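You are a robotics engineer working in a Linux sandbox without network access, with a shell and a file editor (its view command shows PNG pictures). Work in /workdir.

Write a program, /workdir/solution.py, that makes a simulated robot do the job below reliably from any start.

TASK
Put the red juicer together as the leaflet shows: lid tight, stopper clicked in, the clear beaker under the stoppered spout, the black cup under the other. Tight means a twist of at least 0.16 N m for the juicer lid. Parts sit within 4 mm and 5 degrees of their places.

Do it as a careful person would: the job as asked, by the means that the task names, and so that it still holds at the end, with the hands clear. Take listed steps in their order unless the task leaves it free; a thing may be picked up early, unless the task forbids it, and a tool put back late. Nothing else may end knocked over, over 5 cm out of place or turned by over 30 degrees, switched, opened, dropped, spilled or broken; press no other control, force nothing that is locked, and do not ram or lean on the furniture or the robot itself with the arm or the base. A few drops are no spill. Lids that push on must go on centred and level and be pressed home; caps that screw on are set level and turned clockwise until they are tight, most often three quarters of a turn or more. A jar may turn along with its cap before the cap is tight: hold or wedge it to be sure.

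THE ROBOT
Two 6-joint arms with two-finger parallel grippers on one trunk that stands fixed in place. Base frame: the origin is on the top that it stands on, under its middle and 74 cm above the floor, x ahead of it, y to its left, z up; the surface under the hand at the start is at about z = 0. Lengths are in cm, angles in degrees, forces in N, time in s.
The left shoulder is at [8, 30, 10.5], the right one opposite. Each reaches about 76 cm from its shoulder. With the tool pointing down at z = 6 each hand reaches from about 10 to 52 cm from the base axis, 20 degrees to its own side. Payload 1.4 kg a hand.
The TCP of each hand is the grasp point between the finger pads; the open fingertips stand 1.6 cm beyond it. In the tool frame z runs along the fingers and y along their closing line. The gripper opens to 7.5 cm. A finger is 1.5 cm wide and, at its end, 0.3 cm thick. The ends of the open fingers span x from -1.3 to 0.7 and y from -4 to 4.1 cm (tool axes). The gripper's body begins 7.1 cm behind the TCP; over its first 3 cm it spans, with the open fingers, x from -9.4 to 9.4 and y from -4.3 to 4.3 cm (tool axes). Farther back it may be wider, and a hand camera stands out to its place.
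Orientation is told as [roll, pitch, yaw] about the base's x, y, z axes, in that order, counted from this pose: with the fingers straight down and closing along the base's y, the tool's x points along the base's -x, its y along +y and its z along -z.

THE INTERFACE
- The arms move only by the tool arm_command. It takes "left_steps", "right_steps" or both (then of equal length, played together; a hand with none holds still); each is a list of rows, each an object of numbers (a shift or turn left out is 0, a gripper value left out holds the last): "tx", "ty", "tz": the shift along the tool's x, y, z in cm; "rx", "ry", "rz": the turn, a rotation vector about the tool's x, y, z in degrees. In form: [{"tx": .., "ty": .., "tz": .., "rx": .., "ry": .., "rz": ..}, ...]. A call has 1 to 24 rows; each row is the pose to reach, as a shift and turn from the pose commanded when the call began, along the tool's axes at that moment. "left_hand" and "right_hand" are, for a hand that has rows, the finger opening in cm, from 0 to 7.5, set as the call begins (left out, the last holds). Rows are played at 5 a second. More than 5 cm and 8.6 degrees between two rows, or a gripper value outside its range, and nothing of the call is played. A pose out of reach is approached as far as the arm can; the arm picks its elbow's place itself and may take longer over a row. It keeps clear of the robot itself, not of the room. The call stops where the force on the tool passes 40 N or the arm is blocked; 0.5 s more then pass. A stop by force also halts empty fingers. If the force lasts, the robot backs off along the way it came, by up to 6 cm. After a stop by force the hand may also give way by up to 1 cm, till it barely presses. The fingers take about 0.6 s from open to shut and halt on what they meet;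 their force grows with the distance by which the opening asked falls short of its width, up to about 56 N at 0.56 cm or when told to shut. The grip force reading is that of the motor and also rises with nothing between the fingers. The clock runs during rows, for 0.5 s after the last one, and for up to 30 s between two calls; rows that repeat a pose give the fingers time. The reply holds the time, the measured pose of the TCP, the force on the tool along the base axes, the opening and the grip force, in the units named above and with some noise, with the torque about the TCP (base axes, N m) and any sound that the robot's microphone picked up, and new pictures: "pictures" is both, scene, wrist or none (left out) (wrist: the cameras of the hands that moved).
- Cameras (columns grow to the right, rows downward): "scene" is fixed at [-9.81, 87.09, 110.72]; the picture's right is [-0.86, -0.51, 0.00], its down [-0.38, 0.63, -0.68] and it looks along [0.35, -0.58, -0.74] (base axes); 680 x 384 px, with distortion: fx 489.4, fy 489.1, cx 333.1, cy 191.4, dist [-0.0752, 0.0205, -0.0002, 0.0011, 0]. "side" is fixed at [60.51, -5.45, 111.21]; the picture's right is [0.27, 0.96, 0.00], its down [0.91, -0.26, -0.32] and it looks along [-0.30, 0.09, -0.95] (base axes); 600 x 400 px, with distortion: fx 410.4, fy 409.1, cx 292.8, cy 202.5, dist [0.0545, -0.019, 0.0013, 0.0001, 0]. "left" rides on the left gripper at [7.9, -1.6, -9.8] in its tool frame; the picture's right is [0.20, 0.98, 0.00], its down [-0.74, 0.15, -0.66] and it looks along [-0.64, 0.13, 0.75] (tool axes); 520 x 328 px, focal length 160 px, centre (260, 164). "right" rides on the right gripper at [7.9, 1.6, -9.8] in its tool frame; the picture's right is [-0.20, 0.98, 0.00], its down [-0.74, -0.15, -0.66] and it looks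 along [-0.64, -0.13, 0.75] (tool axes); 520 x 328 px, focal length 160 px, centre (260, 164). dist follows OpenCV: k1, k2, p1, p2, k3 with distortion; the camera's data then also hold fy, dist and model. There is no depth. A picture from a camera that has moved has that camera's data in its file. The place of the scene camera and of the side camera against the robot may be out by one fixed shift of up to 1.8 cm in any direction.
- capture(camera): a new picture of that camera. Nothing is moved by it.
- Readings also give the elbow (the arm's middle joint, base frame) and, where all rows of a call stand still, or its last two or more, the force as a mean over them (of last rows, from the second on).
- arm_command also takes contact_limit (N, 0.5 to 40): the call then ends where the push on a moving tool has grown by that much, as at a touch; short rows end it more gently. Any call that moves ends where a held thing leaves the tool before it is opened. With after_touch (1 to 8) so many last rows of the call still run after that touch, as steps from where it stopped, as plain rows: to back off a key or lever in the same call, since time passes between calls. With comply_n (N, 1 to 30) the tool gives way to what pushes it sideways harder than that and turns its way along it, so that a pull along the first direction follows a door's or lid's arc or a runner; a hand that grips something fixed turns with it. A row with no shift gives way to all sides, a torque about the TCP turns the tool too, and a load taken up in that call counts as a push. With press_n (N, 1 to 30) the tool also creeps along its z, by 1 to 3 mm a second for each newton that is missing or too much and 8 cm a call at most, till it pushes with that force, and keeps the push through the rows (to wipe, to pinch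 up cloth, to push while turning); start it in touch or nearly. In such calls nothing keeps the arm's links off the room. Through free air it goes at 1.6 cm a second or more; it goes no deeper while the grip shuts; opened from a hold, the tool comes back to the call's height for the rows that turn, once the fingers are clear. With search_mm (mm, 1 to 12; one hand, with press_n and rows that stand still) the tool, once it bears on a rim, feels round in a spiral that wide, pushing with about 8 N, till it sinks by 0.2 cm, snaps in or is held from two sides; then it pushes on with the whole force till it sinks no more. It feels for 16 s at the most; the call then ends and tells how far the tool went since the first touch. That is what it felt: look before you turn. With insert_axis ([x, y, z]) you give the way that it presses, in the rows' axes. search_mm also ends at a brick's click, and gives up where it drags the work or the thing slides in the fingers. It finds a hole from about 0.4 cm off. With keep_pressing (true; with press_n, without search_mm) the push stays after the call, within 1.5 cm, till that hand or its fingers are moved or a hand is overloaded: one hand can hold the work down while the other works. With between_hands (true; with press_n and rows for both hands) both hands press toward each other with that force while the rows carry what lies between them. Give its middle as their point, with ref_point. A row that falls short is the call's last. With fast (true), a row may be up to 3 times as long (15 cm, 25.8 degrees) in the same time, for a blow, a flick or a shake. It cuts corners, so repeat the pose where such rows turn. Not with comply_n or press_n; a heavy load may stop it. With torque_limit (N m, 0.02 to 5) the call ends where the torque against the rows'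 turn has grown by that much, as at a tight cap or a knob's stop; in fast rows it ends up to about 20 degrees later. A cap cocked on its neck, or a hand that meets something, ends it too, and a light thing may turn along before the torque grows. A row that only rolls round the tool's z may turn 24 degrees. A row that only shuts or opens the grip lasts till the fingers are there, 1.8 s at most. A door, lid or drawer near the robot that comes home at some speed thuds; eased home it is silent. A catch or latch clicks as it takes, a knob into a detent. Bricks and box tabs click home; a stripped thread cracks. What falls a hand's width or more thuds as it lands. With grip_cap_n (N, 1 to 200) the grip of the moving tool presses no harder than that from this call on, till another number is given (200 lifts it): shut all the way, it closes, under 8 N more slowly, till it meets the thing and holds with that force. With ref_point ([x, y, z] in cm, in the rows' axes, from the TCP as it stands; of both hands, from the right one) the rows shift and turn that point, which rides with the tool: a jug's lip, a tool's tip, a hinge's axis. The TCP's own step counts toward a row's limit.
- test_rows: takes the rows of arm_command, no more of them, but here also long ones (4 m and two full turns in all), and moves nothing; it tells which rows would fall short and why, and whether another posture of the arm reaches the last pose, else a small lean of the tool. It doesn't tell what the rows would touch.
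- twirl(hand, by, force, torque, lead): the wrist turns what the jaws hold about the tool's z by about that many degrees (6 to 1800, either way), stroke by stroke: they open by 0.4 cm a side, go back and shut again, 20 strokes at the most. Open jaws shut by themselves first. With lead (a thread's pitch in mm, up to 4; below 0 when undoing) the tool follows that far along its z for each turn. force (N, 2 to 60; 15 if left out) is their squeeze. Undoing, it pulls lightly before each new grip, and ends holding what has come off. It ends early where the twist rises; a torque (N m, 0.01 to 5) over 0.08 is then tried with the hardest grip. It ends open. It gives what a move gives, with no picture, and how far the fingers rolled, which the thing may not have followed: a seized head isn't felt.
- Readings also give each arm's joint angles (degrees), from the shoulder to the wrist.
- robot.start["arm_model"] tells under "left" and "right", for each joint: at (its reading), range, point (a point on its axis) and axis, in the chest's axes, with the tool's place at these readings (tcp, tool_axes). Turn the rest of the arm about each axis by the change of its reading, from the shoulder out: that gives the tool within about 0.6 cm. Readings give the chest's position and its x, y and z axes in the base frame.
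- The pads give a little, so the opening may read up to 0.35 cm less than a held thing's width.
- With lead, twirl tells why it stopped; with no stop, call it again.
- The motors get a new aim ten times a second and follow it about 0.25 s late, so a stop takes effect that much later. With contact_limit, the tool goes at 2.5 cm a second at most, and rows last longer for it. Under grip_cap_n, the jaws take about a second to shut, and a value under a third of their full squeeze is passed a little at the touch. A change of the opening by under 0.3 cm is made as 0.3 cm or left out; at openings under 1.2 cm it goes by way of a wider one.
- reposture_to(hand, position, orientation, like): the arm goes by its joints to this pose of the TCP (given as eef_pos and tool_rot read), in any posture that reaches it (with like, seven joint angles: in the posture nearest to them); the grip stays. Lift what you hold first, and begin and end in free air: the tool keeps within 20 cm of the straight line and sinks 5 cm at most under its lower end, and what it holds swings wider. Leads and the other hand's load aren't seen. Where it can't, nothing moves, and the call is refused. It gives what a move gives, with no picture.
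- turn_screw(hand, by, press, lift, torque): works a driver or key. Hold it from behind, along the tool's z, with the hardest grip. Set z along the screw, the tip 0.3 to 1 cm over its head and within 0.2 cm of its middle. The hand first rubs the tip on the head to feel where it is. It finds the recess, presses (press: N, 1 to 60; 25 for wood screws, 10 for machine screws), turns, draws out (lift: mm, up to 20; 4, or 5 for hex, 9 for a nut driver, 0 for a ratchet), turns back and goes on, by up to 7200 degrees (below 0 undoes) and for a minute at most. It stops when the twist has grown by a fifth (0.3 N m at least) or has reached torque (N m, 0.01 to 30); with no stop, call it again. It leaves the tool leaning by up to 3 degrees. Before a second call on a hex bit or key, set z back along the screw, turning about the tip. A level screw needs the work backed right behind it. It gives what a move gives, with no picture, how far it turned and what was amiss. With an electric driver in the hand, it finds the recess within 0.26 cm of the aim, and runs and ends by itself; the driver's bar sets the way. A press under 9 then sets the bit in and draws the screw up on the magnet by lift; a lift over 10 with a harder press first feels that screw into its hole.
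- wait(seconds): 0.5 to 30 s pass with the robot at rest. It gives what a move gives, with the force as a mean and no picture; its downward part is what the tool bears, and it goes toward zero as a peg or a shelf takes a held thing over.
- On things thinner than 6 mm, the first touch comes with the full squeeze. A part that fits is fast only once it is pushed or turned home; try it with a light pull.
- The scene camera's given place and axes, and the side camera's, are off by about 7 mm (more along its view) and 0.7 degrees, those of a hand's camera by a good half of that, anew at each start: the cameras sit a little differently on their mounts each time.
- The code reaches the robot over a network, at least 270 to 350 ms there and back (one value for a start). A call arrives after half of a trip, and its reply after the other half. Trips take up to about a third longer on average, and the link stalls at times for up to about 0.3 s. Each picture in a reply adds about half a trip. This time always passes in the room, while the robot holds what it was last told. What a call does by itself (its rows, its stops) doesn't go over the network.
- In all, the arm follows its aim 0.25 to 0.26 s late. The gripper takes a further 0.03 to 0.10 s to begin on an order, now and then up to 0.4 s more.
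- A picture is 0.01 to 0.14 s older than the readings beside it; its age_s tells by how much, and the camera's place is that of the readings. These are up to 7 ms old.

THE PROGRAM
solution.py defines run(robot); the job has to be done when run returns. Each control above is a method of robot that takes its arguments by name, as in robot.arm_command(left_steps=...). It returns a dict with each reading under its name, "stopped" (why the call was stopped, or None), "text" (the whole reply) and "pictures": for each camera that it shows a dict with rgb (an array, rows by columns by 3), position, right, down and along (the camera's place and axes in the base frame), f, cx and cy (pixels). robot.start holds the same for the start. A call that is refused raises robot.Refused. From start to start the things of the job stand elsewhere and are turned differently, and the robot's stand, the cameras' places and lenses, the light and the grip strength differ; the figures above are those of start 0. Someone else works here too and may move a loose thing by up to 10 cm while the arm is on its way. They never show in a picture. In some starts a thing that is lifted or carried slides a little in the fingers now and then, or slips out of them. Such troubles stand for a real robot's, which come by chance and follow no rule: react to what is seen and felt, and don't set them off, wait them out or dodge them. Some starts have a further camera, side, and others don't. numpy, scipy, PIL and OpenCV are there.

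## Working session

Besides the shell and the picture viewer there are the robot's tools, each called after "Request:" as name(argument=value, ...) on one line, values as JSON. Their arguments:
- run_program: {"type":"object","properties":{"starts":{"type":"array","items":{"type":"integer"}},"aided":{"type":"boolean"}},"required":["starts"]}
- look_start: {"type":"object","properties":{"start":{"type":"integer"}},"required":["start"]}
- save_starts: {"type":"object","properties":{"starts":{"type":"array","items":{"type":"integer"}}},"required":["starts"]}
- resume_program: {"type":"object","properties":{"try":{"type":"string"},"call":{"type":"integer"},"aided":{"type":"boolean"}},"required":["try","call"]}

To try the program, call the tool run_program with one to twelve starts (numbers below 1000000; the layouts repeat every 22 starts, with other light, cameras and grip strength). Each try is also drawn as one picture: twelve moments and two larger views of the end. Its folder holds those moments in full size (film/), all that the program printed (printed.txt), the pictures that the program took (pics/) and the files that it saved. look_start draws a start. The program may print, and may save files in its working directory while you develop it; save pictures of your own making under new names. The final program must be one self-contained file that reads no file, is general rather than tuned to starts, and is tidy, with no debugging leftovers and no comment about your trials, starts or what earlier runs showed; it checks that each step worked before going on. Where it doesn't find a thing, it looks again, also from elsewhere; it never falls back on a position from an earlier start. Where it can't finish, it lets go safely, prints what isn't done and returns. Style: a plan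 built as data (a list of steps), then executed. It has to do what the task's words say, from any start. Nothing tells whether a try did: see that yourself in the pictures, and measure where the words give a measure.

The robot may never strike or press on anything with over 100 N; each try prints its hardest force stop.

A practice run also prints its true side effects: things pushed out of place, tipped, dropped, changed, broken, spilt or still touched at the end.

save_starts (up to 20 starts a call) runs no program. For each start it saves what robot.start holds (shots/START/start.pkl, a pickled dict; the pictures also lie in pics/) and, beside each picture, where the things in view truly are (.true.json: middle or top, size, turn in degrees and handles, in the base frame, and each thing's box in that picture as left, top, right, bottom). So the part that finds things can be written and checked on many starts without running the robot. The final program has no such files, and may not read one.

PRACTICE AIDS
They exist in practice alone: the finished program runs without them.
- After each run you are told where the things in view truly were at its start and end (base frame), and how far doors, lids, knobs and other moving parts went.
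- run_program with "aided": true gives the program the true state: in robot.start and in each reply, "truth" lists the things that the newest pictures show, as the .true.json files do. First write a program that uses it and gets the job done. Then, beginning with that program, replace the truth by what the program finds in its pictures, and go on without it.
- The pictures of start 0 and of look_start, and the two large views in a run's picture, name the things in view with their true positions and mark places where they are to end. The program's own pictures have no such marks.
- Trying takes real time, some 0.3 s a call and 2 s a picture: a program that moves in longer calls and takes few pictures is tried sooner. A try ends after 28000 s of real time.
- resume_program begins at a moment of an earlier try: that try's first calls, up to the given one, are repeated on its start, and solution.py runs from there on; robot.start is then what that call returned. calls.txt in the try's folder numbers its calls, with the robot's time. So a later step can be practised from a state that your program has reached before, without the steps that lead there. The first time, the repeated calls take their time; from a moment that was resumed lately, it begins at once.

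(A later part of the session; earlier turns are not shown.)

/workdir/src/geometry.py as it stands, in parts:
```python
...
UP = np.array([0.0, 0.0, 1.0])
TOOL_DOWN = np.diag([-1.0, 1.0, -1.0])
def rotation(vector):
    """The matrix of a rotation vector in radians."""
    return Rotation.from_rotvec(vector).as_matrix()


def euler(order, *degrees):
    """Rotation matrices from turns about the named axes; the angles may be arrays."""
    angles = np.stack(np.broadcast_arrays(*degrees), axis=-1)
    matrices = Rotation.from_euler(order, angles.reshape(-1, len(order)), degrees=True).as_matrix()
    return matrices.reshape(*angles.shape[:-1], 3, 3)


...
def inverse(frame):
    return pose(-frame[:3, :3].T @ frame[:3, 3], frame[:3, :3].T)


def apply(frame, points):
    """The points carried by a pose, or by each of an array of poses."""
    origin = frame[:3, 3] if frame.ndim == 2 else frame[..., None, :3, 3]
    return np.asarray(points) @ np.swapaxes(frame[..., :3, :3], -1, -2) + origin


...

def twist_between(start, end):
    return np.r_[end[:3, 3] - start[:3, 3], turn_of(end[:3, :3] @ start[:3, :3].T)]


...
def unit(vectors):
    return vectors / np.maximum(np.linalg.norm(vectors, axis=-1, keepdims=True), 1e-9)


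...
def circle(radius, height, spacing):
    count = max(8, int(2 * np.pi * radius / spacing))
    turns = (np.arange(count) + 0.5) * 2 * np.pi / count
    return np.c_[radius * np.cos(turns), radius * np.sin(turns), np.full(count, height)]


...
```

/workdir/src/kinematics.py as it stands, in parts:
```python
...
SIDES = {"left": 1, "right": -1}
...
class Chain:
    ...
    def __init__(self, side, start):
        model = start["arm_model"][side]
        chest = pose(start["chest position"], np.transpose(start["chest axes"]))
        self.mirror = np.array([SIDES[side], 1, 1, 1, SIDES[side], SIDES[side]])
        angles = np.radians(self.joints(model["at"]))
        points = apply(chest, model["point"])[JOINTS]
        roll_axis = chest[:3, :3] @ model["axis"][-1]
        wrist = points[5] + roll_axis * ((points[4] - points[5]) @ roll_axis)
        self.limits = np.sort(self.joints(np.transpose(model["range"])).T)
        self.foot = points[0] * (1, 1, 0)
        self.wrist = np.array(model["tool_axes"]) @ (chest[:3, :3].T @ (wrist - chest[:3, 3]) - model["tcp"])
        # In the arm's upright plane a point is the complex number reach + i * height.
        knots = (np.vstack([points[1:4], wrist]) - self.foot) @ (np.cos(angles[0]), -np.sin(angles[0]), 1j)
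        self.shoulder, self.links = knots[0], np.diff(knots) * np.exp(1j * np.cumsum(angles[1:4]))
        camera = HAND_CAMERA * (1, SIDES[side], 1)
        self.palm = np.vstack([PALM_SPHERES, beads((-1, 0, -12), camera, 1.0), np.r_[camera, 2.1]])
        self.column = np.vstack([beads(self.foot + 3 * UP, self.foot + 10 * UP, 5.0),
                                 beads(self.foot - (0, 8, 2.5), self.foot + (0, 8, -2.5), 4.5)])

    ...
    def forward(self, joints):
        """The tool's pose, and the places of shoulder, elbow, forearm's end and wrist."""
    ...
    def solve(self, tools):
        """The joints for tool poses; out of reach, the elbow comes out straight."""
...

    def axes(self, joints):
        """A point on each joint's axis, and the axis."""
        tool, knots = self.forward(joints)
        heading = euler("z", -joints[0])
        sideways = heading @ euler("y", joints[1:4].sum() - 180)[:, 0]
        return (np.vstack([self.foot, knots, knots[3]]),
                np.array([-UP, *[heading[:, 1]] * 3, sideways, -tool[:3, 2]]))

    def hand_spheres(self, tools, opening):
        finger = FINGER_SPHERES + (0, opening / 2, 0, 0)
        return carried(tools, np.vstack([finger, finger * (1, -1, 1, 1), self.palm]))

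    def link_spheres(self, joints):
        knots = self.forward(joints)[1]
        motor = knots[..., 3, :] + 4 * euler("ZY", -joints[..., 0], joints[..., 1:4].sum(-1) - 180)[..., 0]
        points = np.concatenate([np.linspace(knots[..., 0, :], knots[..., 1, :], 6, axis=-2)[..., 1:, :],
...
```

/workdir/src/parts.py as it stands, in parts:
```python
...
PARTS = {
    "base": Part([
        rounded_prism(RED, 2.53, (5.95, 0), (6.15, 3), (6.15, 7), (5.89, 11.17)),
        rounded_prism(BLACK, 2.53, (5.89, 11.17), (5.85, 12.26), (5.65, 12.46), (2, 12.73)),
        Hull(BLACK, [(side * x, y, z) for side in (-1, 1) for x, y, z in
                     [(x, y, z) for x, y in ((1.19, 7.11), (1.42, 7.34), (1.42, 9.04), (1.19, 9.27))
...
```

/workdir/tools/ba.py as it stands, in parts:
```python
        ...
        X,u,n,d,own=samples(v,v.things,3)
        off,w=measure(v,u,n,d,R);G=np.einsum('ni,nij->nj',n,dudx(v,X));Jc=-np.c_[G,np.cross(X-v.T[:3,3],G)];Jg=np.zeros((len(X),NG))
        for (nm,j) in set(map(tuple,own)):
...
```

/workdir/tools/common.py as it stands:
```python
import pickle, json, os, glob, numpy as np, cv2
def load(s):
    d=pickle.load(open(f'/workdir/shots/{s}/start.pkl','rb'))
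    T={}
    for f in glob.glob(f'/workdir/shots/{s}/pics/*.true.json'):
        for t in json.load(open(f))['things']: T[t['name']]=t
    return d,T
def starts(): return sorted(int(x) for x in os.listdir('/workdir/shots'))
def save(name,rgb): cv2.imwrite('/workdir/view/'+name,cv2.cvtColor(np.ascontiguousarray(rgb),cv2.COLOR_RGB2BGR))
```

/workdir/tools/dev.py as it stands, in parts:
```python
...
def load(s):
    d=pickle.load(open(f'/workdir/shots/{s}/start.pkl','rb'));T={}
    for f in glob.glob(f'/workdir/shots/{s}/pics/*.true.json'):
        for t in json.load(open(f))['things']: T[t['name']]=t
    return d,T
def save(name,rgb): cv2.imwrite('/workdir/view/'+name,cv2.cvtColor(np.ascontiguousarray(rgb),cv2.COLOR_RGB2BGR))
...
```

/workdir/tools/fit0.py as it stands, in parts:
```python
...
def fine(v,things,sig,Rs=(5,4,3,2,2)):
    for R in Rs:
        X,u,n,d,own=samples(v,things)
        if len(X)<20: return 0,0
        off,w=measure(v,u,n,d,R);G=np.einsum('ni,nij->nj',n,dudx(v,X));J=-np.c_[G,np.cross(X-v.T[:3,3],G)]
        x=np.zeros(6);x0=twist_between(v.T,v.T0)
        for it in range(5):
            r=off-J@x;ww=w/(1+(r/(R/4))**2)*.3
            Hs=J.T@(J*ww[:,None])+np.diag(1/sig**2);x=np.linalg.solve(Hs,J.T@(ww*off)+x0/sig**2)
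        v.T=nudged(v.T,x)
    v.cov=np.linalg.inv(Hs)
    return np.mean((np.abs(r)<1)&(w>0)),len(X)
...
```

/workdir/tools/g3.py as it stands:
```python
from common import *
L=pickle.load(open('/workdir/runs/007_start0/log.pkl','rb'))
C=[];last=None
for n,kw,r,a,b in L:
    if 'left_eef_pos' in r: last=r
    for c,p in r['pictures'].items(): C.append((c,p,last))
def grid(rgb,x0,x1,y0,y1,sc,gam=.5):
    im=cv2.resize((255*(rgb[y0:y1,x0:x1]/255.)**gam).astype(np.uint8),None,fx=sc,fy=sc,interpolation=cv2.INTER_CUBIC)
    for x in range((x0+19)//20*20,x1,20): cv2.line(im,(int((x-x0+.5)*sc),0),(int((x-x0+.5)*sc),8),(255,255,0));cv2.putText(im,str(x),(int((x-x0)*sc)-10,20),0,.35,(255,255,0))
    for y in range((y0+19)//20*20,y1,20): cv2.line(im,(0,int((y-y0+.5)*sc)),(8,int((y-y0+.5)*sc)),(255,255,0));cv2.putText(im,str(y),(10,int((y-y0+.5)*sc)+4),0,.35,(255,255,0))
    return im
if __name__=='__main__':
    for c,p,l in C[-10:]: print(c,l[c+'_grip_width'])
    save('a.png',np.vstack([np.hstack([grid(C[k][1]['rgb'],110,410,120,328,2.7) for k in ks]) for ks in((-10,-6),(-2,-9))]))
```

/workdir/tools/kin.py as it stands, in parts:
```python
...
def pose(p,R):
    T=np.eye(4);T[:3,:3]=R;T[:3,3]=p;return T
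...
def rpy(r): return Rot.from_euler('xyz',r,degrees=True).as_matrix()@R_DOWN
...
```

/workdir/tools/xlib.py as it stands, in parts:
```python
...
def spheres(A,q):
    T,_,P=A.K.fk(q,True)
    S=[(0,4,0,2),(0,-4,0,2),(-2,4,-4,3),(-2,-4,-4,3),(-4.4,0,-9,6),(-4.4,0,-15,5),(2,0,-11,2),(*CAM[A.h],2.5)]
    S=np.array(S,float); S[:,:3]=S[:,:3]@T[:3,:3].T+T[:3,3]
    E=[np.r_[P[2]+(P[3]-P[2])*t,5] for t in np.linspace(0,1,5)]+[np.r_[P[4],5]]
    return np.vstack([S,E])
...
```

```bash
cd /workdir; head -5 runs/008_start20/printed.txt
python - <<'E'
import sys; sys.path.insert(0,'/workdir/tools')
from dev import *
import kin
for run in('006_start0','006_start8','007_start0'):
  L=pickle.load(open(f'/workdir/runs/{run}/log.pkl','rb'))
  for h,k in(('left',3),('right',4)):
    E=np.array([twist_between(l[k],kin.pose(l[2][h+'_eef_pos'],kin.rpy(l[2][h+'_tool_rot']))) for l,p in zip(L[1:],L) if l[0]=='capture' and False] or [twist_between(n[k],kin.pose(l[2][h+'_eef_pos'],kin.rpy(l[2][h+'_tool_rot']))) for l,n in zip(L,L[1:]) if h+'_steps' in l[1]]);E[:,3:]*=57.3
    print(run,h,len(E),np.median(E,0),1.48*np.median(np.abs(E-np.median(E,0)),0))
E
```

```text
above None [42.89, 27.32, 19.24] [1.8, -37.0, 19.1] cmd [42.72 27.44 22.  ] F [-3.6, 0.1, -2.8] [-0.04, -0.06, 0.07] 7.49 0.0 [([40.4, 33.8, 9.0], -160.0, 0)]
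down None [42.68, 27.38, 14.81] [1.0, -38.8, 19.5] cmd [42.72 27.44 15.8 ] F [-2.7, -2.6, 9.8] [0.25, 0.23, 0.19] 7.49 0.1 [([40.4, 33.8, 9.0], -160.0, 0)]
shut None [42.87, 27.44, 14.65] [0.4, -39.3, 20.6] cmd [42.72 27.44 15.8 ] F [-5.0, 0.0, 6.7] [-0.48, -0.28, 0.07] 2.2 57.0 [([40.4, 33.8, 9.0], -160.0, 0)]
lift0.5 None [42.87, 27.44, 14.67] [0.1, -39.1, 21.0] cmd [42.72 27.44 16.3 ] F [-5.0, 0.8, 2.1] [-0.25, -0.36, 0.17] 2.2 56.9 [([40.4, 33.8, 9.0], -160.0, 0)]
lift1 None [42.88, 27.39, 14.69] [0.0, -38.8, 21.1] cmd [42.72 27.44 16.8 ] F [-4.7, 1.0, -0.4] [-0.37, -0.67, 0.08] 2.2 57.0 [([40.4, 33.8, 9.0], -160.0, 0)]
006_start0 left 25 [ 0.03  0.01 -0.04 -0.02  0.22 -0.  ] [0.09 0.09 0.13 0.32 0.4  0.33]
006_start0 right 23 [ 0.07 -0.01 -0.02  0.14  0.09 -0.05] [0.09 0.12 0.19 0.28 0.43 0.28]
006_start8 left 24 [ 0.01 -0.   -0.05 -0.01  0.06  0.02] [0.11 0.12 0.09 0.2  0.35 0.31]
006_start8 right 21 [ 0.08 -0.02 -0.02  0.07  0.1  -0.03] [0.13 0.15 0.15 0.4  0.45 0.2 ]
007_start0 left 21 [ 0.02 -0.04 -0.1   0.01  0.34  0.  ] [0.18 0.06 0.12 0.22 0.24 0.26]
007_start0 right 11 [-0.04 -0.06  0.04  0.03  0.2  -0.1 ] [0.04 0.15 0.01 0.08 0.05 0.16]
```

```bash
cd /workdir/src; python - <<'E'
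s=open('kinematics.py').read()
a=s.index('    def axes(self, joints):'); b=s.index('    def hand_spheres')
s=s[:a]+'''    def axes(self, joints):
        """A point on each joint's axis, and the axis."""
        tool, knots = self.forward(joints)
        hinge = euler("z", -joints[0])[:, 1]
        sideways = euler("ZY", -joints[0], joints[1:4].sum() - 180)[:, 0]
        return np.vstack([self.foot, knots, knots[3]]), np.array([-UP, hinge, hinge, hinge, sideways, -tool[:3, 2]])

    def wrist_loads(self, joints):
        """The torque, in N m, that the hand's weight puts on each of the wrist's joints."""
        points, axes = self.axes(joints)
        hand, motor = apply(self.forward(joints)[0], (-3.5, 0, -8)), points[4] + 4 * axes[4]
        torques = np.cross(hand - points, -0.059 * UP) + np.cross(motor - points, -0.039 * UP)
        return (torques * axes).sum(1) * (0, 0, 0, 1, 1, 1)

'''+s[b:]
open('kinematics.py','w').write(s)
s=open('geometry.py').read()
s=s.replace('''def twist_between(''','''def twisted(frame, twist):
    """The pose shifted by twist[:3] and turned about its origin by twist[3:], in its own axes."""
    return frame @ pose(twist[:3], rotation(twist[3:]))


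def adjoint(frame):
    """The matrix that takes a twist from a frame's own axes and origin to its parent's."""
    axes = frame[:3, :3]
    return np.block([[axes, np.cross(frame[:3, 3], axes.T).T], [np.zeros((3, 3)), axes]])


def spreads(shift, turn):
    """Standard deviations of a twist, from cm and degrees."""
    return np.r_[np.broadcast_to(shift, 3), np.radians(np.broadcast_to(turn, 3))]


def twist_between(''')
open('geometry.py','w').write(s)
E
cat > belief.py <<'E'
import copy
from scipy.linalg import block_diag
from planning import *
# --- cut ---

# ----------------------------------------------------------------------------------------
# What is known of every pose, as one Kalman filter.  The arms' readings are off by some
# degrees, so their errors are estimated along with the cameras' mounts and the parts' places.
# ----------------------------------------------------------------------------------------

STANDING = (1, 1, 0.01, 0.01, 0.01, 1)      # scales the doubt about a thing that rests on the table


class Belief:
    """The joint covariance of small corrections to all its members."""

    def __init__(self):
        self.members, self.covariance = [], np.zeros((0, 0))

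    def enrol(self, member, deviations):
        member.slots = np.arange(len(deviations)) + len(self.covariance)
        self.members.append(member)
        self.covariance = block_diag(self.covariance, np.diag(deviations ** 2))

    def loosen(self, slots, deviations, kept=1.0):
        """Keep only a share of what is known about some corrections, and add fresh doubt."""
        self.covariance[slots] *= kept
        self.covariance[:, slots] *= kept
        self.covariance[slots, slots] += np.square(deviations)

    def doubt(self, jacobian):
        return jacobian @ self.covariance @ jacobian.T

    def update(self, jacobian, prior, twist, posterior=None):
        """Take in that a twist with the prior covariance came out as given, with the posterior."""
        gain = self.covariance @ jacobian.T @ np.linalg.inv(prior)
        for member in self.members:
            member.correct(gain[member.slots] @ twist)
        if posterior is not None:
            self.covariance -= gain @ (prior - posterior) @ gain.T
            self.covariance = (self.covariance + self.covariance.T) / 2


class Frame:
    """An uncertain pose that rides on a parent: a tool, another frame, or None for the room."""

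    def __init__(self, belief, parent, local, deviations):
        self.belief, self.parent, self.local = belief, parent, local
        belief.enrol(self, deviations)

    @property
    def pose(self):
        return self.parent.pose @ self.local if self.parent else self.local

    def jacobian(self):
        """How the corrections move this frame, as twists about the room's origin."""
        result = self.parent.jacobian() if self.parent else np.zeros((6, len(self.belief.covariance)))
        result[:, self.slots] = adjoint(self.pose)
        return result

    def correct(self, change):
        self.local = twisted(self.local, change)

    def reset(self, parent, local, deviations):
        self.parent, self.local = parent, local
        self.belief.loosen(self.slots, deviations, kept=0)


class Tool:
    """Where a tool truly is, given where its motors say that it is."""
    OFFSETS, STAND, PLAY = slice(0, 6), slice(6, 12), slice(12, 18)
    SAG = np.radians([0, 0, 0, 0.6, 0.9, 0.64])       # for each N m of load
    PLAY_SPREAD = spreads(0.1, 0.25)                    # what the model misses; it fades with travel

    def __init__(self, belief, chain, reading):
        self.belief, self.chain, self.reading = belief, chain, reading
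        self.errors = np.r_[np.zeros(6), 0, 0, -0.5, 0, np.radians(-0.9), 0, np.zeros(6)]
        belief.enrol(self, np.r_[np.radians([0.4, 0.5, 0.5, 3, 1.5, 2]), spreads((1.2, 0.8, 0.8), (0.3, 0.5, 0.01)),
                                 self.PLAY_SPREAD])

    @property
    def pose(self):
        return self.truly(self.reading)

    def posture(self, reading):
        """The true joint angles, and the pose of the arm's stand against its nominal place."""
        joints, foot = self.chain.solve(reading), pose(self.chain.foot)
        stand = twisted(foot, self.errors[self.STAND]) @ inverse(foot)
        return joints + np.degrees(self.errors[self.OFFSETS] + self.SAG * self.chain.wrist_loads(joints)), stand

    def truly(self, reading):
        joints, stand = self.posture(reading)
        return twisted(stand @ self.chain.forward(joints)[0], self.errors[self.PLAY])

    def reading_for(self, target):
        """The reading at which the tool truly has the target pose."""
        reading = self.chain.forward(self.true_chain().solve(target) - np.degrees(self.errors[self.OFFSETS]))[0]
        for _ in range(3):
            reading = reading @ inverse(self.truly(reading)) @ target
        return reading

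    def true_chain(self):
        """The arm's chain with its foot and joint limits where they truly are."""
        chain = copy.copy(self.chain)
        chain.foot = chain.foot + self.errors[self.STAND][:3]
        chain.limits = chain.limits + np.degrees(self.errors[self.OFFSETS])[:, None]
        return chain

    def jacobian(self):
        joints, stand = self.posture(self.reading)
        points, axes = self.chain.axes(joints)
        result = np.zeros((6, len(self.belief.covariance)))
        result[:, self.slots] = np.hstack([adjoint(stand) @ np.vstack([np.cross(points, axes).T, axes.T]),
                                           adjoint(stand @ pose(self.chain.foot)), adjoint(self.pose)])
        return result

    def correct(self, change):
        self.errors = self.errors + change

    def moved_to(self, reading):
        kept = np.exp(-np.linalg.norm(twist_between(self.reading, reading) / spreads(25, 60)))
        self.errors[self.PLAY] *= kept
        self.belief.loosen(self.slots[self.PLAY], self.PLAY_SPREAD * np.sqrt(1 - kept ** 2), kept)
        self.reading = reading
E
cat > vision.py <<'E'
import cv2
from functools import cached_property
from belief import *
# --- cut ---

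# ----------------------------------------------------------------------------------------
# Pictures, and fitting the parts' outlines to the edges in them.
# ----------------------------------------------------------------------------------------

EDGE_BIAS = 0.22                    # pixels by which an edge shows up on its dark side
DIRECTIONS = 16
MODEL_ERROR = np.diag(spreads(0.03, 0.15) ** 2)


def camera_pose(data):
    left, _, right = np.linalg.svd(np.transpose([data["right"], data["down"], data["along"]]))
    return pose(data["position"], left @ right)


class Picture:
    """An undistorted picture, scaled so that the table is white, and the pose it was taken from."""

    def __init__(self, data, eye):
        self.eye, self.focal, self.centre = eye, data["f"], np.array([data["cx"], data["cy"]]) - 0.5
        image = data["rgb"].astype(np.float32)
        if "dist" in data:
            lens, ideal = (np.array([[self.focal, 0, self.centre[0]], [0, fy, self.centre[1]], [0, 0, 1]])
                           for fy in (data["fy"], self.focal))
            maps = cv2.initUndistortRectifyMap(lens, np.array(data["dist"]), None, ideal, image.shape[1::-1], cv2.CV_32F)
            image = cv2.remap(image, *maps, cv2.INTER_CUBIC, borderMode=cv2.BORDER_REPLICATE)
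        grey = image[np.ptp(image, axis=2) < 0.3 * image.max(2)]
        white = np.median(grey[grey.sum(1) >= np.percentile(grey.sum(1), 60)], axis=0)
        self.image = cv2.GaussianBlur(image / white, (0, 0), 0.7)
        self.size = np.array(image.shape[1::-1])
        self.hidden = np.zeros(image.shape[:2], np.uint8)

    def project(self, points):
        """Pixels and depths of points in the room."""
        local = apply(inverse(self.eye), points)
        return local[..., :2] / np.maximum(local[..., 2:], 0.5) * self.focal + self.centre, local[..., 2]

    def rays(self, pixels):
        return unit(np.c_[(pixels - self.centre) / self.focal, np.ones(len(pixels))]) @ self.eye[:3, :3].T

    def lookup(self, layer, pixels):
        columns, rows = np.moveaxis(np.clip(pixels + 0.5, 0, self.size - 1).astype(int), -1, 0)
        return layer[rows, columns]

    def shows(self, points):
        pixels, depths = self.project(points)
        return ((depths > 2) & (pixels > 2).all(-1) & (pixels < self.size - 3).all(-1)
                & (self.lookup(self.hidden, pixels) == 0))

    def hide_hull(self, corners):
        outline = cv2.convexHull(self.project(corners)[0].round().astype(np.int32))
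        cv2.fillConvexPoly(self.hidden, outline, 1)
        cv2.polylines(self.hidden, [outline], True, 1, 9)

    def hide_spheres(self, spheres):
        corners = unit(np.array([(x, y, z) for x in (-1, 0, 1) for y in (-1, 0, 1) for z in (-1, 0, 1)]))
        for sphere in spheres[self.project(spheres[:, :3])[1] > spheres[:, 3] + 2]:
            self.hide_hull(sphere[:3] + sphere[3] * corners)

    @cached_property
    def edge_distances(self):
        """For each direction of brightening, the distance to the nearest such edge."""
        across, down = (cv2.Sobel(self.image[..., 2], cv2.CV_32F, *order) / 8 for order in ((1, 0), (0, 1)))
        strong, angle = np.hypot(across, down) > 0.035, np.arctan2(down, across)
        edges = [strong & (np.cos(angle - 2 * np.pi * k / DIRECTIONS) > 0.9) for k in range(DIRECTIONS)]
        return np.array([cv2.distanceTransform(np.uint8(~edge), cv2.DIST_L2, 3) for edge in edges])

    def nearest_edges(self, pixels, normals, contrasts, reach):
        """How far along its normal each expected edge lies, and how clearly it shows (0 to 1)."""
        steps = np.arange(-reach - 1, reach + 1.01, 0.5)
        spots = (pixels[:, None] + steps[:, None] * normals[:, None]).astype(np.float32)
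        colours = cv2.remap(self.image, spots[..., 0], spots[..., 1], cv2.INTER_CUBIC, borderMode=cv2.BORDER_REPLICATE)
        levels = np.einsum("nsc,nc->ns", colours, contrasts / (contrasts ** 2).sum(1, keepdims=True))
        rise = (levels[:, 2:] - levels[:, :-2]) / 0.15
        before, at, after, steps = rise[:, :-2], rise[:, 1:-1], rise[:, 2:], steps[2:-2]
        merit = np.where((at > before) & (at >= after), np.clip(at, 0, 1) * np.exp(-1.4 * (steps / reach) ** 2), 0)
        best = np.arange(len(pixels)), merit.argmax(1)
        between = 0.25 * (before - after)[best] / np.minimum((before - 2 * at + after)[best], -1e-9)
        found = merit[best] > 0.05
        return np.where(found, steps[best[1]] + between + EDGE_BIAS, 0), found * np.clip(at[best], 0, 1) ** 2


def shade(scene, eye, rays):
    """The colours that the parts of a scene (poses by name) give along rays, before white."""
    reaches, paints = [np.full((len(rays), 1), 1e6)], [(1, 1, 1, 1)]
    for name, frame in scene.items():
        part, start, local = PARTS[name], apply(inverse(frame), eye), rays @ frame[:3, :3]
        near = np.linalg.norm(np.cross(local, part.middle - start), axis=1) < part.span + 0.1
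        for solid in part.solids if near.any() else ():
            hits = np.sort(solid.hits(start, local[near]), axis=1)[:, :1 if solid.paint[3] == 1 else 4]
            reaches.append(np.full((len(rays), hits.shape[1]), np.inf))
            reaches[-1][near] = hits
            paints += [solid.paint] * hits.shape[1]
    layers = np.array(paints)[np.argsort(np.hstack(reaches), axis=1)[:, :12]]
    light = np.cumprod(np.c_[np.ones(len(rays)), 1 - layers[:, :-1, 3]], axis=1)
    return ((light * layers[..., 3])[..., None] * layers[..., :3]).sum(1)


class Outline:
    """Points on the edges that something should show, in its own frame.

    The tangents run so that the brighter side is on their right in the picture.
    """

    def __init__(self, points, tangents, contrasts):
        self.points, self.tangents, self.contrasts = points, tangents, contrasts
        self.weights = np.minimum(np.linalg.norm(contrasts, axis=1) / 0.5, 1)

    @classmethod
    def of_part(cls, picture, scene, name, pixels_apart=4):
        frame, eye = scene[name], picture.eye[:3, 3]
        start = apply(inverse(frame), eye)
        spacing = min(pixels_apart * np.linalg.norm(start - PARTS[name].middle) / picture.focal, 0.6)
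        points, tangents = map(np.vstack, zip(*(solid.outline(start, spacing)
                                                for solid in PARTS[name].solids if solid.exact)))
        shown = picture.shows(apply(frame, points))
        points, tangents = points[shown], tangents[shown]
        pixels, normals = cls(points, tangents, tangents).seen(picture, frame)
        left, right = np.split(shade(scene, eye, picture.rays(np.vstack([pixels - 0.03 * normals,
                                                                         pixels + 0.03 * normals]))), 2)
        signs = np.where((right - left).sum(1, keepdims=True) < 0, -1, 1)
        clear = np.linalg.norm(right - left, axis=1) > 0.05
        return cls(points[clear], (signs * tangents)[clear], (signs * (right - left))[clear])

    def seen(self, picture, frame):
        """The points' pixels, and the normals there."""
        pixels = picture.project(apply(frame, self.points))[0]
        ahead = picture.project(apply(frame, self.points + 0.01 * self.tangents))[0]
        return pixels, unit(ahead - pixels)[:, ::-1] * (-1, 1)

    def motion(self, picture, frame):
        """How each pixel moves with a twist of the frame: an array of 2 x 6 matrices."""
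        relative = inverse(picture.eye) @ frame
        local = apply(relative, self.points)
        slopes = relative[:2, :3] - (local[:, :2] / local[:, 2:])[..., None] * relative[2, :3]
        slopes *= picture.focal / local[:, 2, None, None]
        return np.concatenate([slopes, np.cross(self.points[:, None], slopes)], axis=2)

    def wander(self, picture, frame, prior):
        """By how many pixels the outline may be off."""
        motion = self.motion(picture, frame)
        return np.sqrt(np.einsum("nij,jk,nik->n", motion, prior, motion).mean())

    def search(self, picture, frame, prior):
        """The twist, within the prior, that lays the strong edges best onto those in the picture."""
        pixels, normals = self.seen(picture, frame)
        chosen = np.flatnonzero(self.contrasts[:, 2] > 0.3)
        if len(chosen) < 12:
            return np.zeros(6)
        chosen, root = chosen[::len(chosen) // 250 + 1], np.linalg.cholesky(prior)
        motion = (self.motion(picture, frame)[chosen] @ root).reshape(-1, 6).T
        direction = np.round(np.arctan2(*normals[chosen].T[::-1]) * DIRECTIONS / (2 * np.pi)).astype(int)
        random = np.random.default_rng(0)
        trials = random.normal(size=(2500, 6)) * random.uniform(0.3, 1.5, (2500, 1))
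        for softness in (6, 5, 4, 3, 3, 2, 2, 1.5):
            spots = pixels[chosen] + (trials @ motion).reshape(len(trials), -1, 2)
            columns, rows = np.moveaxis(np.clip(spots + 0.5, 0, picture.size - 1).astype(int), -1, 0)
            merit = np.exp(-picture.edge_distances[direction, rows, columns] / softness).mean(1)
            best = trials[np.argsort(0.003 * (trials ** 2).sum(1) - merit)[:30]]
            a, b, c = best[random.integers(0, 30, (3, 600))]
            trials = np.vstack([best, a + (b - c) / 2 + random.normal(size=a.shape) * 0.015 * softness])
        return root @ best[0]

    def fit(self, picture, frame, prior, twist, reaches=(4, 3, 2, 2)):
        """Refine a twist.  Returns it, its covariance, and the share of the edges that were found."""
        firmness = np.linalg.inv(prior)
        for reach in reaches:
            moved = twisted(frame, twist)
            pixels, normals = self.seen(picture, moved)
            offsets, clarity = picture.nearest_edges(pixels, normals, self.contrasts, reach)
            slopes, step = np.einsum("ni,nij->nj", normals, self.motion(picture, moved)), np.zeros(6)
            for _ in range(5):
                misses = offsets - slopes @ step
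                weights = 0.5 * self.weights * clarity / (1 + (4 * misses / reach) ** 2)
                information = slopes.T @ (slopes * weights[:, None]) + firmness
                step = np.linalg.solve(information, slopes.T @ (weights * offsets) - firmness @ twist)
            twist = twist + step
        agreement = np.average(np.sqrt(clarity) * (np.abs(misses) < 0.9), weights=self.weights)
        return twist, np.linalg.inv(information), agreement
E
cat > ../tools/wires.py <<'E'
from dev import *
from vision import *
from g3 import C
from scipy.optimize import least_squares
V=[]
def add(p,h,rd,key):
    T=pose(rd[h+'_eef_pos'],euler('xyz',*rd[h+'_tool_rot'])@TOOL_DOWN);V.append((Picture(p,inverse(T)@camera_pose(p)),h,rd[h+'_grip_width'],key))
for s in range(40):
    if s==23: continue
    d,_=load(s)
    for h in SIDES: add(d['pictures'][h],h,d,(s,h))
for h,p,l in C[-10:]: add(p,h,l,(0,h))
keys=sorted({v[3] for v in V})
W0=np.array([[(0.3,-.28,1.5),(.33,-.66,-1.2)],[(.33,-.66,-1.2),(.33,-2.43,-5.3)],[(-5.9,-.2,-4),(-1.1,0,.8)],[(0.3,.85,-1.2),(.3,.35,1.5)],[(.25,2.5,-4.9),(.3,.85,-1.2)],[(-1.6,.2,.7),(-5.3,.3,-4)],[(.2,0,1.65),(.2,-.2,1.65)],[(.2,.25,1.65),(.2,.05,1.65)]],float);SG=np.array([-1,-1,-1,1,1,1,-1,1])
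def outline(W,h,w):
    W=W+SG[:,None,None]*np.array([0,w/2,0]);sh=np.linspace(.1,.9,8)[None,:,None]
    P=(W[:,:1]+sh*(W[:,1:]-W[:,:1]));Tn=np.broadcast_to(unit(W[:,:1]-W[:,1:]),P.shape);k=np.ones(P.shape[:2],bool);k[6:,[0,1,2,5,6,7]]=False;P=P[k];Tn=Tn[k]
    if h=='right': P=P*(1,-1,1);Tn=-Tn*(1,-1,1)
    return Outline(P,-Tn,np.full(P.shape,.7))
prior=np.diag(spreads(.3,.3)**2);W=W0.copy()
for it in range(6):
    H=np.eye(48)/.15**2;g=(W0-W).ravel()/.15**2;tw={};ag=[];res=[]
    for key in keys:
        A=[];B=[];b=[]
        for p,h,w,k in V:
            if k!=key: continue
            o=outline(W,h,w);t,_,a=o.fit(p,np.eye(4),prior,o.search(p,np.eye(4),prior));ag.append(a);tw[key]=t;F=twisted(np.eye(4),t)
            u,n=o.seen(p,F);off,cl=p.nearest_edges(u,n,o.contrasts,2.5);ww=np.sqrt(cl/(1+(off/.7)**2))/.4;S=np.einsum('ni,nij->nj',n,o.motion(p,F));res.append(np.where(cl>.3,off,np.nan))
            D=np.array([((outline(W+e.reshape(W.shape)*1e-3,h,w).seen(p,F)[0]-u)*n).sum(1)/1e-3 for e in np.eye(48)]).T
            A.append(D*ww[:,None]);B.append(S*ww[:,None]);b.append((off+S@t)*ww)
        A=np.vstack(A);B=np.vstack(B);b=np.concatenate(b);K=np.linalg.inv(B@prior@B.T+np.eye(len(b)));H+=A.T@K@A;g+=A.T@K@b
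    W+=np.linalg.solve(H,g).reshape(W.shape);Tw=np.array([tw[k]*((1,-1,1,-1,1,-1) if k[1]=='right' else 1) for k in keys])*np.r_[1,1,1,57,57,57]
    print(it,np.mean(ag),np.min(ag),np.nanstd(res),Tw.mean(0),Tw.std(0))
print(W.round(2).tolist());print(np.nanmean(res,0));print(Tw[:8],V[0][0].eye)
E
cd ../tools; sed -i 's/^from common import \*/from dev import */' g3.py; python wires.py
```

```text
0 0.7052923134882787 0.38030371695793297 0.6716556621251969 [ 0.21 -0.01  0.18  0.    0.02  0.  ] [0.26 0.26 0.17 0.05 0.02 0.03]
1 0.8150819936295151 0.4318683313362764 0.47739562387033085 [ 0.13 -0.02  0.01 -0.    0.    0.01] [0.29 0.25 0.24 0.06 0.03 0.04]
2 0.8214689726595078 0.4256726616904849 0.46793022734858924 [ 0.13 -0.02 -0.01 -0.   -0.    0.  ] [0.29 0.26 0.25 0.06 0.03 0.04]
3 0.8231947293996579 0.44049249602179247 0.48589344354080155 [ 0.13 -0.02 -0.01 -0.01 -0.    0.  ] [0.29 0.26 0.25 0.06 0.03 0.04]
4 0.8257729942628257 0.42578860145785435 0.478371195997786 [ 0.13 -0.02 -0.02 -0.   -0.    0.  ] [0.3  0.26 0.26 0.06 0.03 0.04]
5 0.824616404417037 0.4314058152310577 0.471783841814502 [ 0.13 -0.02 -0.02 -0.   -0.   -0.  ] [0.3  0.26 0.26 0.06 0.03 0.04]
[[[0.53, -0.18, 1.48], [0.55, -0.65, -1.2]], [[0.61, -0.59, -1.23], [0.62, -2.3, -5.35]], [[-5.85, -0.21, -4.04], [-1.16, 0.12, 0.85]], [[0.54, 0.75, -1.22], [0.58, 0.22, 1.47]], [[0.6, 2.25, -5.01], [0.59, 0.69, -1.27]], [[-1.52, 0.04, 0.63], [-5.41, 0.25, -3.91]], [[0.31, 0.04, 1.68], [0.37, -0.14, 1.71]], [[0.33, 0.17, 1.66], [0.28, 0.05, 1.58]]]
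[-0.03  0.04  0.02  0.02  0.01  0.03  0.    0.06  0.07  0.06  0.04  0.04  0.03  0.01  0.02  0.07  0.06  0.1  -0.02 -0.03 -0.02  0.1   0.11 -0.07  0.04  0.02  0.08  0.03
  0.07  0.02  0.06 -0.02  0.28  0.07  0.1   0.14  0.01 -0.01  0.04  0.06  0.03  0.01  0.08 -0.    0.09  0.04  0.04 -0.08 -0.06 -0.04  0.1   0.09]
[[-0.12  0.01 -0.02 -0.   -0.01  0.  ]
 [-0.1  -0.    0.   -0.01 -0.01  0.  ]
 [-0.04  0.18 -0.18 -0.06  0.02  0.02]
 [ 0.39  0.12  0.09  0.05 -0.01 -0.04]
 [ 0.53  0.32 -0.47  0.02 -0.03 -0.05]
 [-0.13  0.13  0.31  0.02 -0.02  0.01]
 [ 0.21  0.37  0.22  0.06  0.02 -0.05]
 [ 1.06 -0.53 -0.54  0.03 -0.02 -0.01]] [[ 0.2  -0.74 -0.64  7.88]
 [ 0.98  0.15  0.13 -1.61]
 [-0.   -0.65  0.76 -9.88]
 [ 0.    0.    0.    1.  ]]
```

```bash
cd /workdir/tools; cat >> wires.py <<'E'
G=np.array([v[0].eye[:3,3]*(1,SIDES[v[1]],1) for v in V]);print(G.mean(0),G.std(0))
ims=[]
for i in list(np.argsort(ag)[[0,1,2,10]])+[30,31,50,51]:
    p,h,w,k=[v for key in keys for v in V if v[3]==key][i];o=outline(W,h,w);u,_=o.seen(p,twisted(np.eye(4),tw[k]))
    im=cv2.resize(np.uint8(np.clip(p.image[120:260,110:410]*.8,0,1)**.6*255),None,fx=2.7,fy=2.7,interpolation=cv2.INTER_CUBIC)
    for q in (u-(110,120)+.5)*2.7-.5: cv2.circle(im,np.int32(q*4),5,(0,255,255),-1,cv2.LINE_AA,2)
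    cv2.putText(im,'%s %.2f'%(k,ag[i]),(5,20),0,.6,(255,255,0));ims.append(im)
save('a.png',np.vstack([np.hstack(ims[i:i+2]) for i in(0,2,4,6)]))
E
sed -i 's/for it in range(6)/for it in range(3)/' wires.py; python wires.py | tail -1
```

```text
[ 7.85 -1.62 -9.85] [0.05 0.04 0.04]
```

View /workdir/view/a.png

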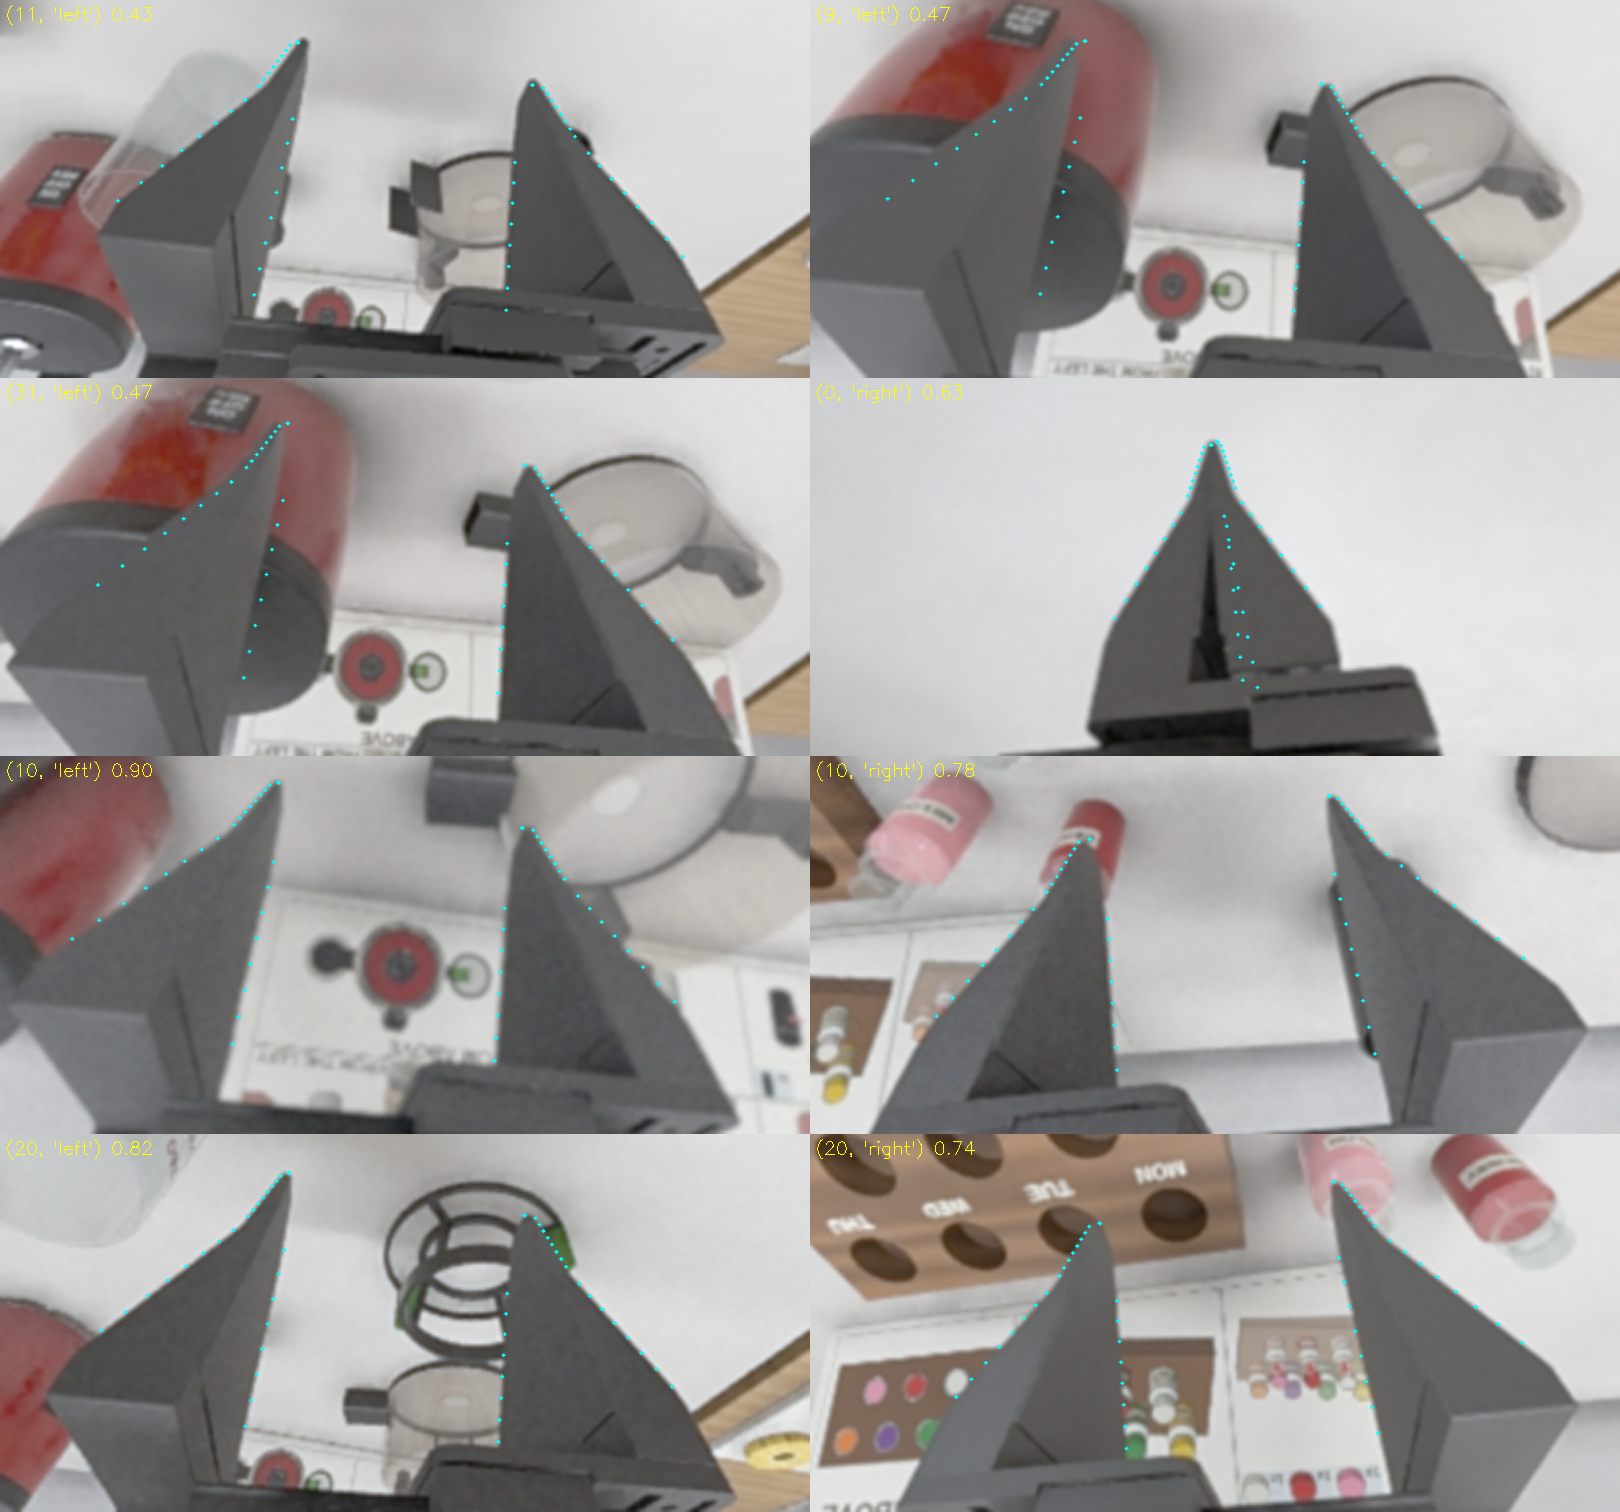

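```bash
cd /workdir/tools; python - <<'E'
s=open('wires.py').read()
s=s[:s.index('G=np.array([v[0].eye')]
s=s.replace("for it in range(3)","for it in range(5)").replace("            u,n=o.seen(p,F)","            if it>0 and a<.7 and w>7: continue\n            u,n=o.seen(p,F)").replace("        A=np.vstack(A)","        if not A: tw[key]=np.full(6,np.nan);continue\n        A=np.vstack(A)").replace("Tw.mean(0),Tw.std(0))","np.nanmean(Tw,0),np.nanstd(Tw,0));m=np.nanmean(Tw,0)[:3];W+=m;W0+=m")
s=s.replace("print(np.nanmean(res,0));print(Tw[:8],V[0][0].eye)","")
open('wires.py','w').write(s)
E
python wires.py
```

```text
0 0.7052923134882787 0.38030371695793297 0.6716556621251969 [ 0.21 -0.01  0.18  0.    0.02  0.  ] [0.26 0.26 0.17 0.05 0.02 0.03]
1 0.8005139528908529 0.3597987248347355 0.39426392980181274 [-0.12 -0.01 -0.12 -0.    0.01  0.01] [0.25 0.25 0.22 0.06 0.03 0.04]
2 0.8264584174580878 0.41827861606274186 0.40452738617703027 [ 0.2  -0.02  0.04 -0.01 -0.01  0.  ] [0.29 0.26 0.25 0.06 0.03 0.04]
3 0.8259240633606285 0.4643206792145567 0.3969856751923823 [-0.09 -0.   -0.07 -0.    0.01  0.  ] [0.29 0.26 0.25 0.06 0.03 0.04]
4 0.8299426689453714 0.46294693847133417 0.40027669015199724 [ 0.12 -0.01  0.02 -0.   -0.    0.  ] [0.29 0.26 0.26 0.06 0.03 0.04]
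[[[0.73, -0.2, 1.51], [0.72, -0.69, -1.17]], [[0.81, -0.61, -1.21], [0.82, -2.32, -5.33]], [[-5.6, -0.24, -3.94], [-0.87, 0.1, 0.91]], [[0.75, 0.71, -1.18], [0.78, 0.2, 1.51]], [[0.8, 2.21, -4.96], [0.8, 0.64, -1.23]], [[-1.21, 0.0, 0.68], [-5.13, 0.22, -3.83]], [[0.56, -0.05, 1.67], [0.59, -0.24, 1.69]], [[0.57, 0.2, 1.64], [0.53, 0.03, 1.59]]]
```

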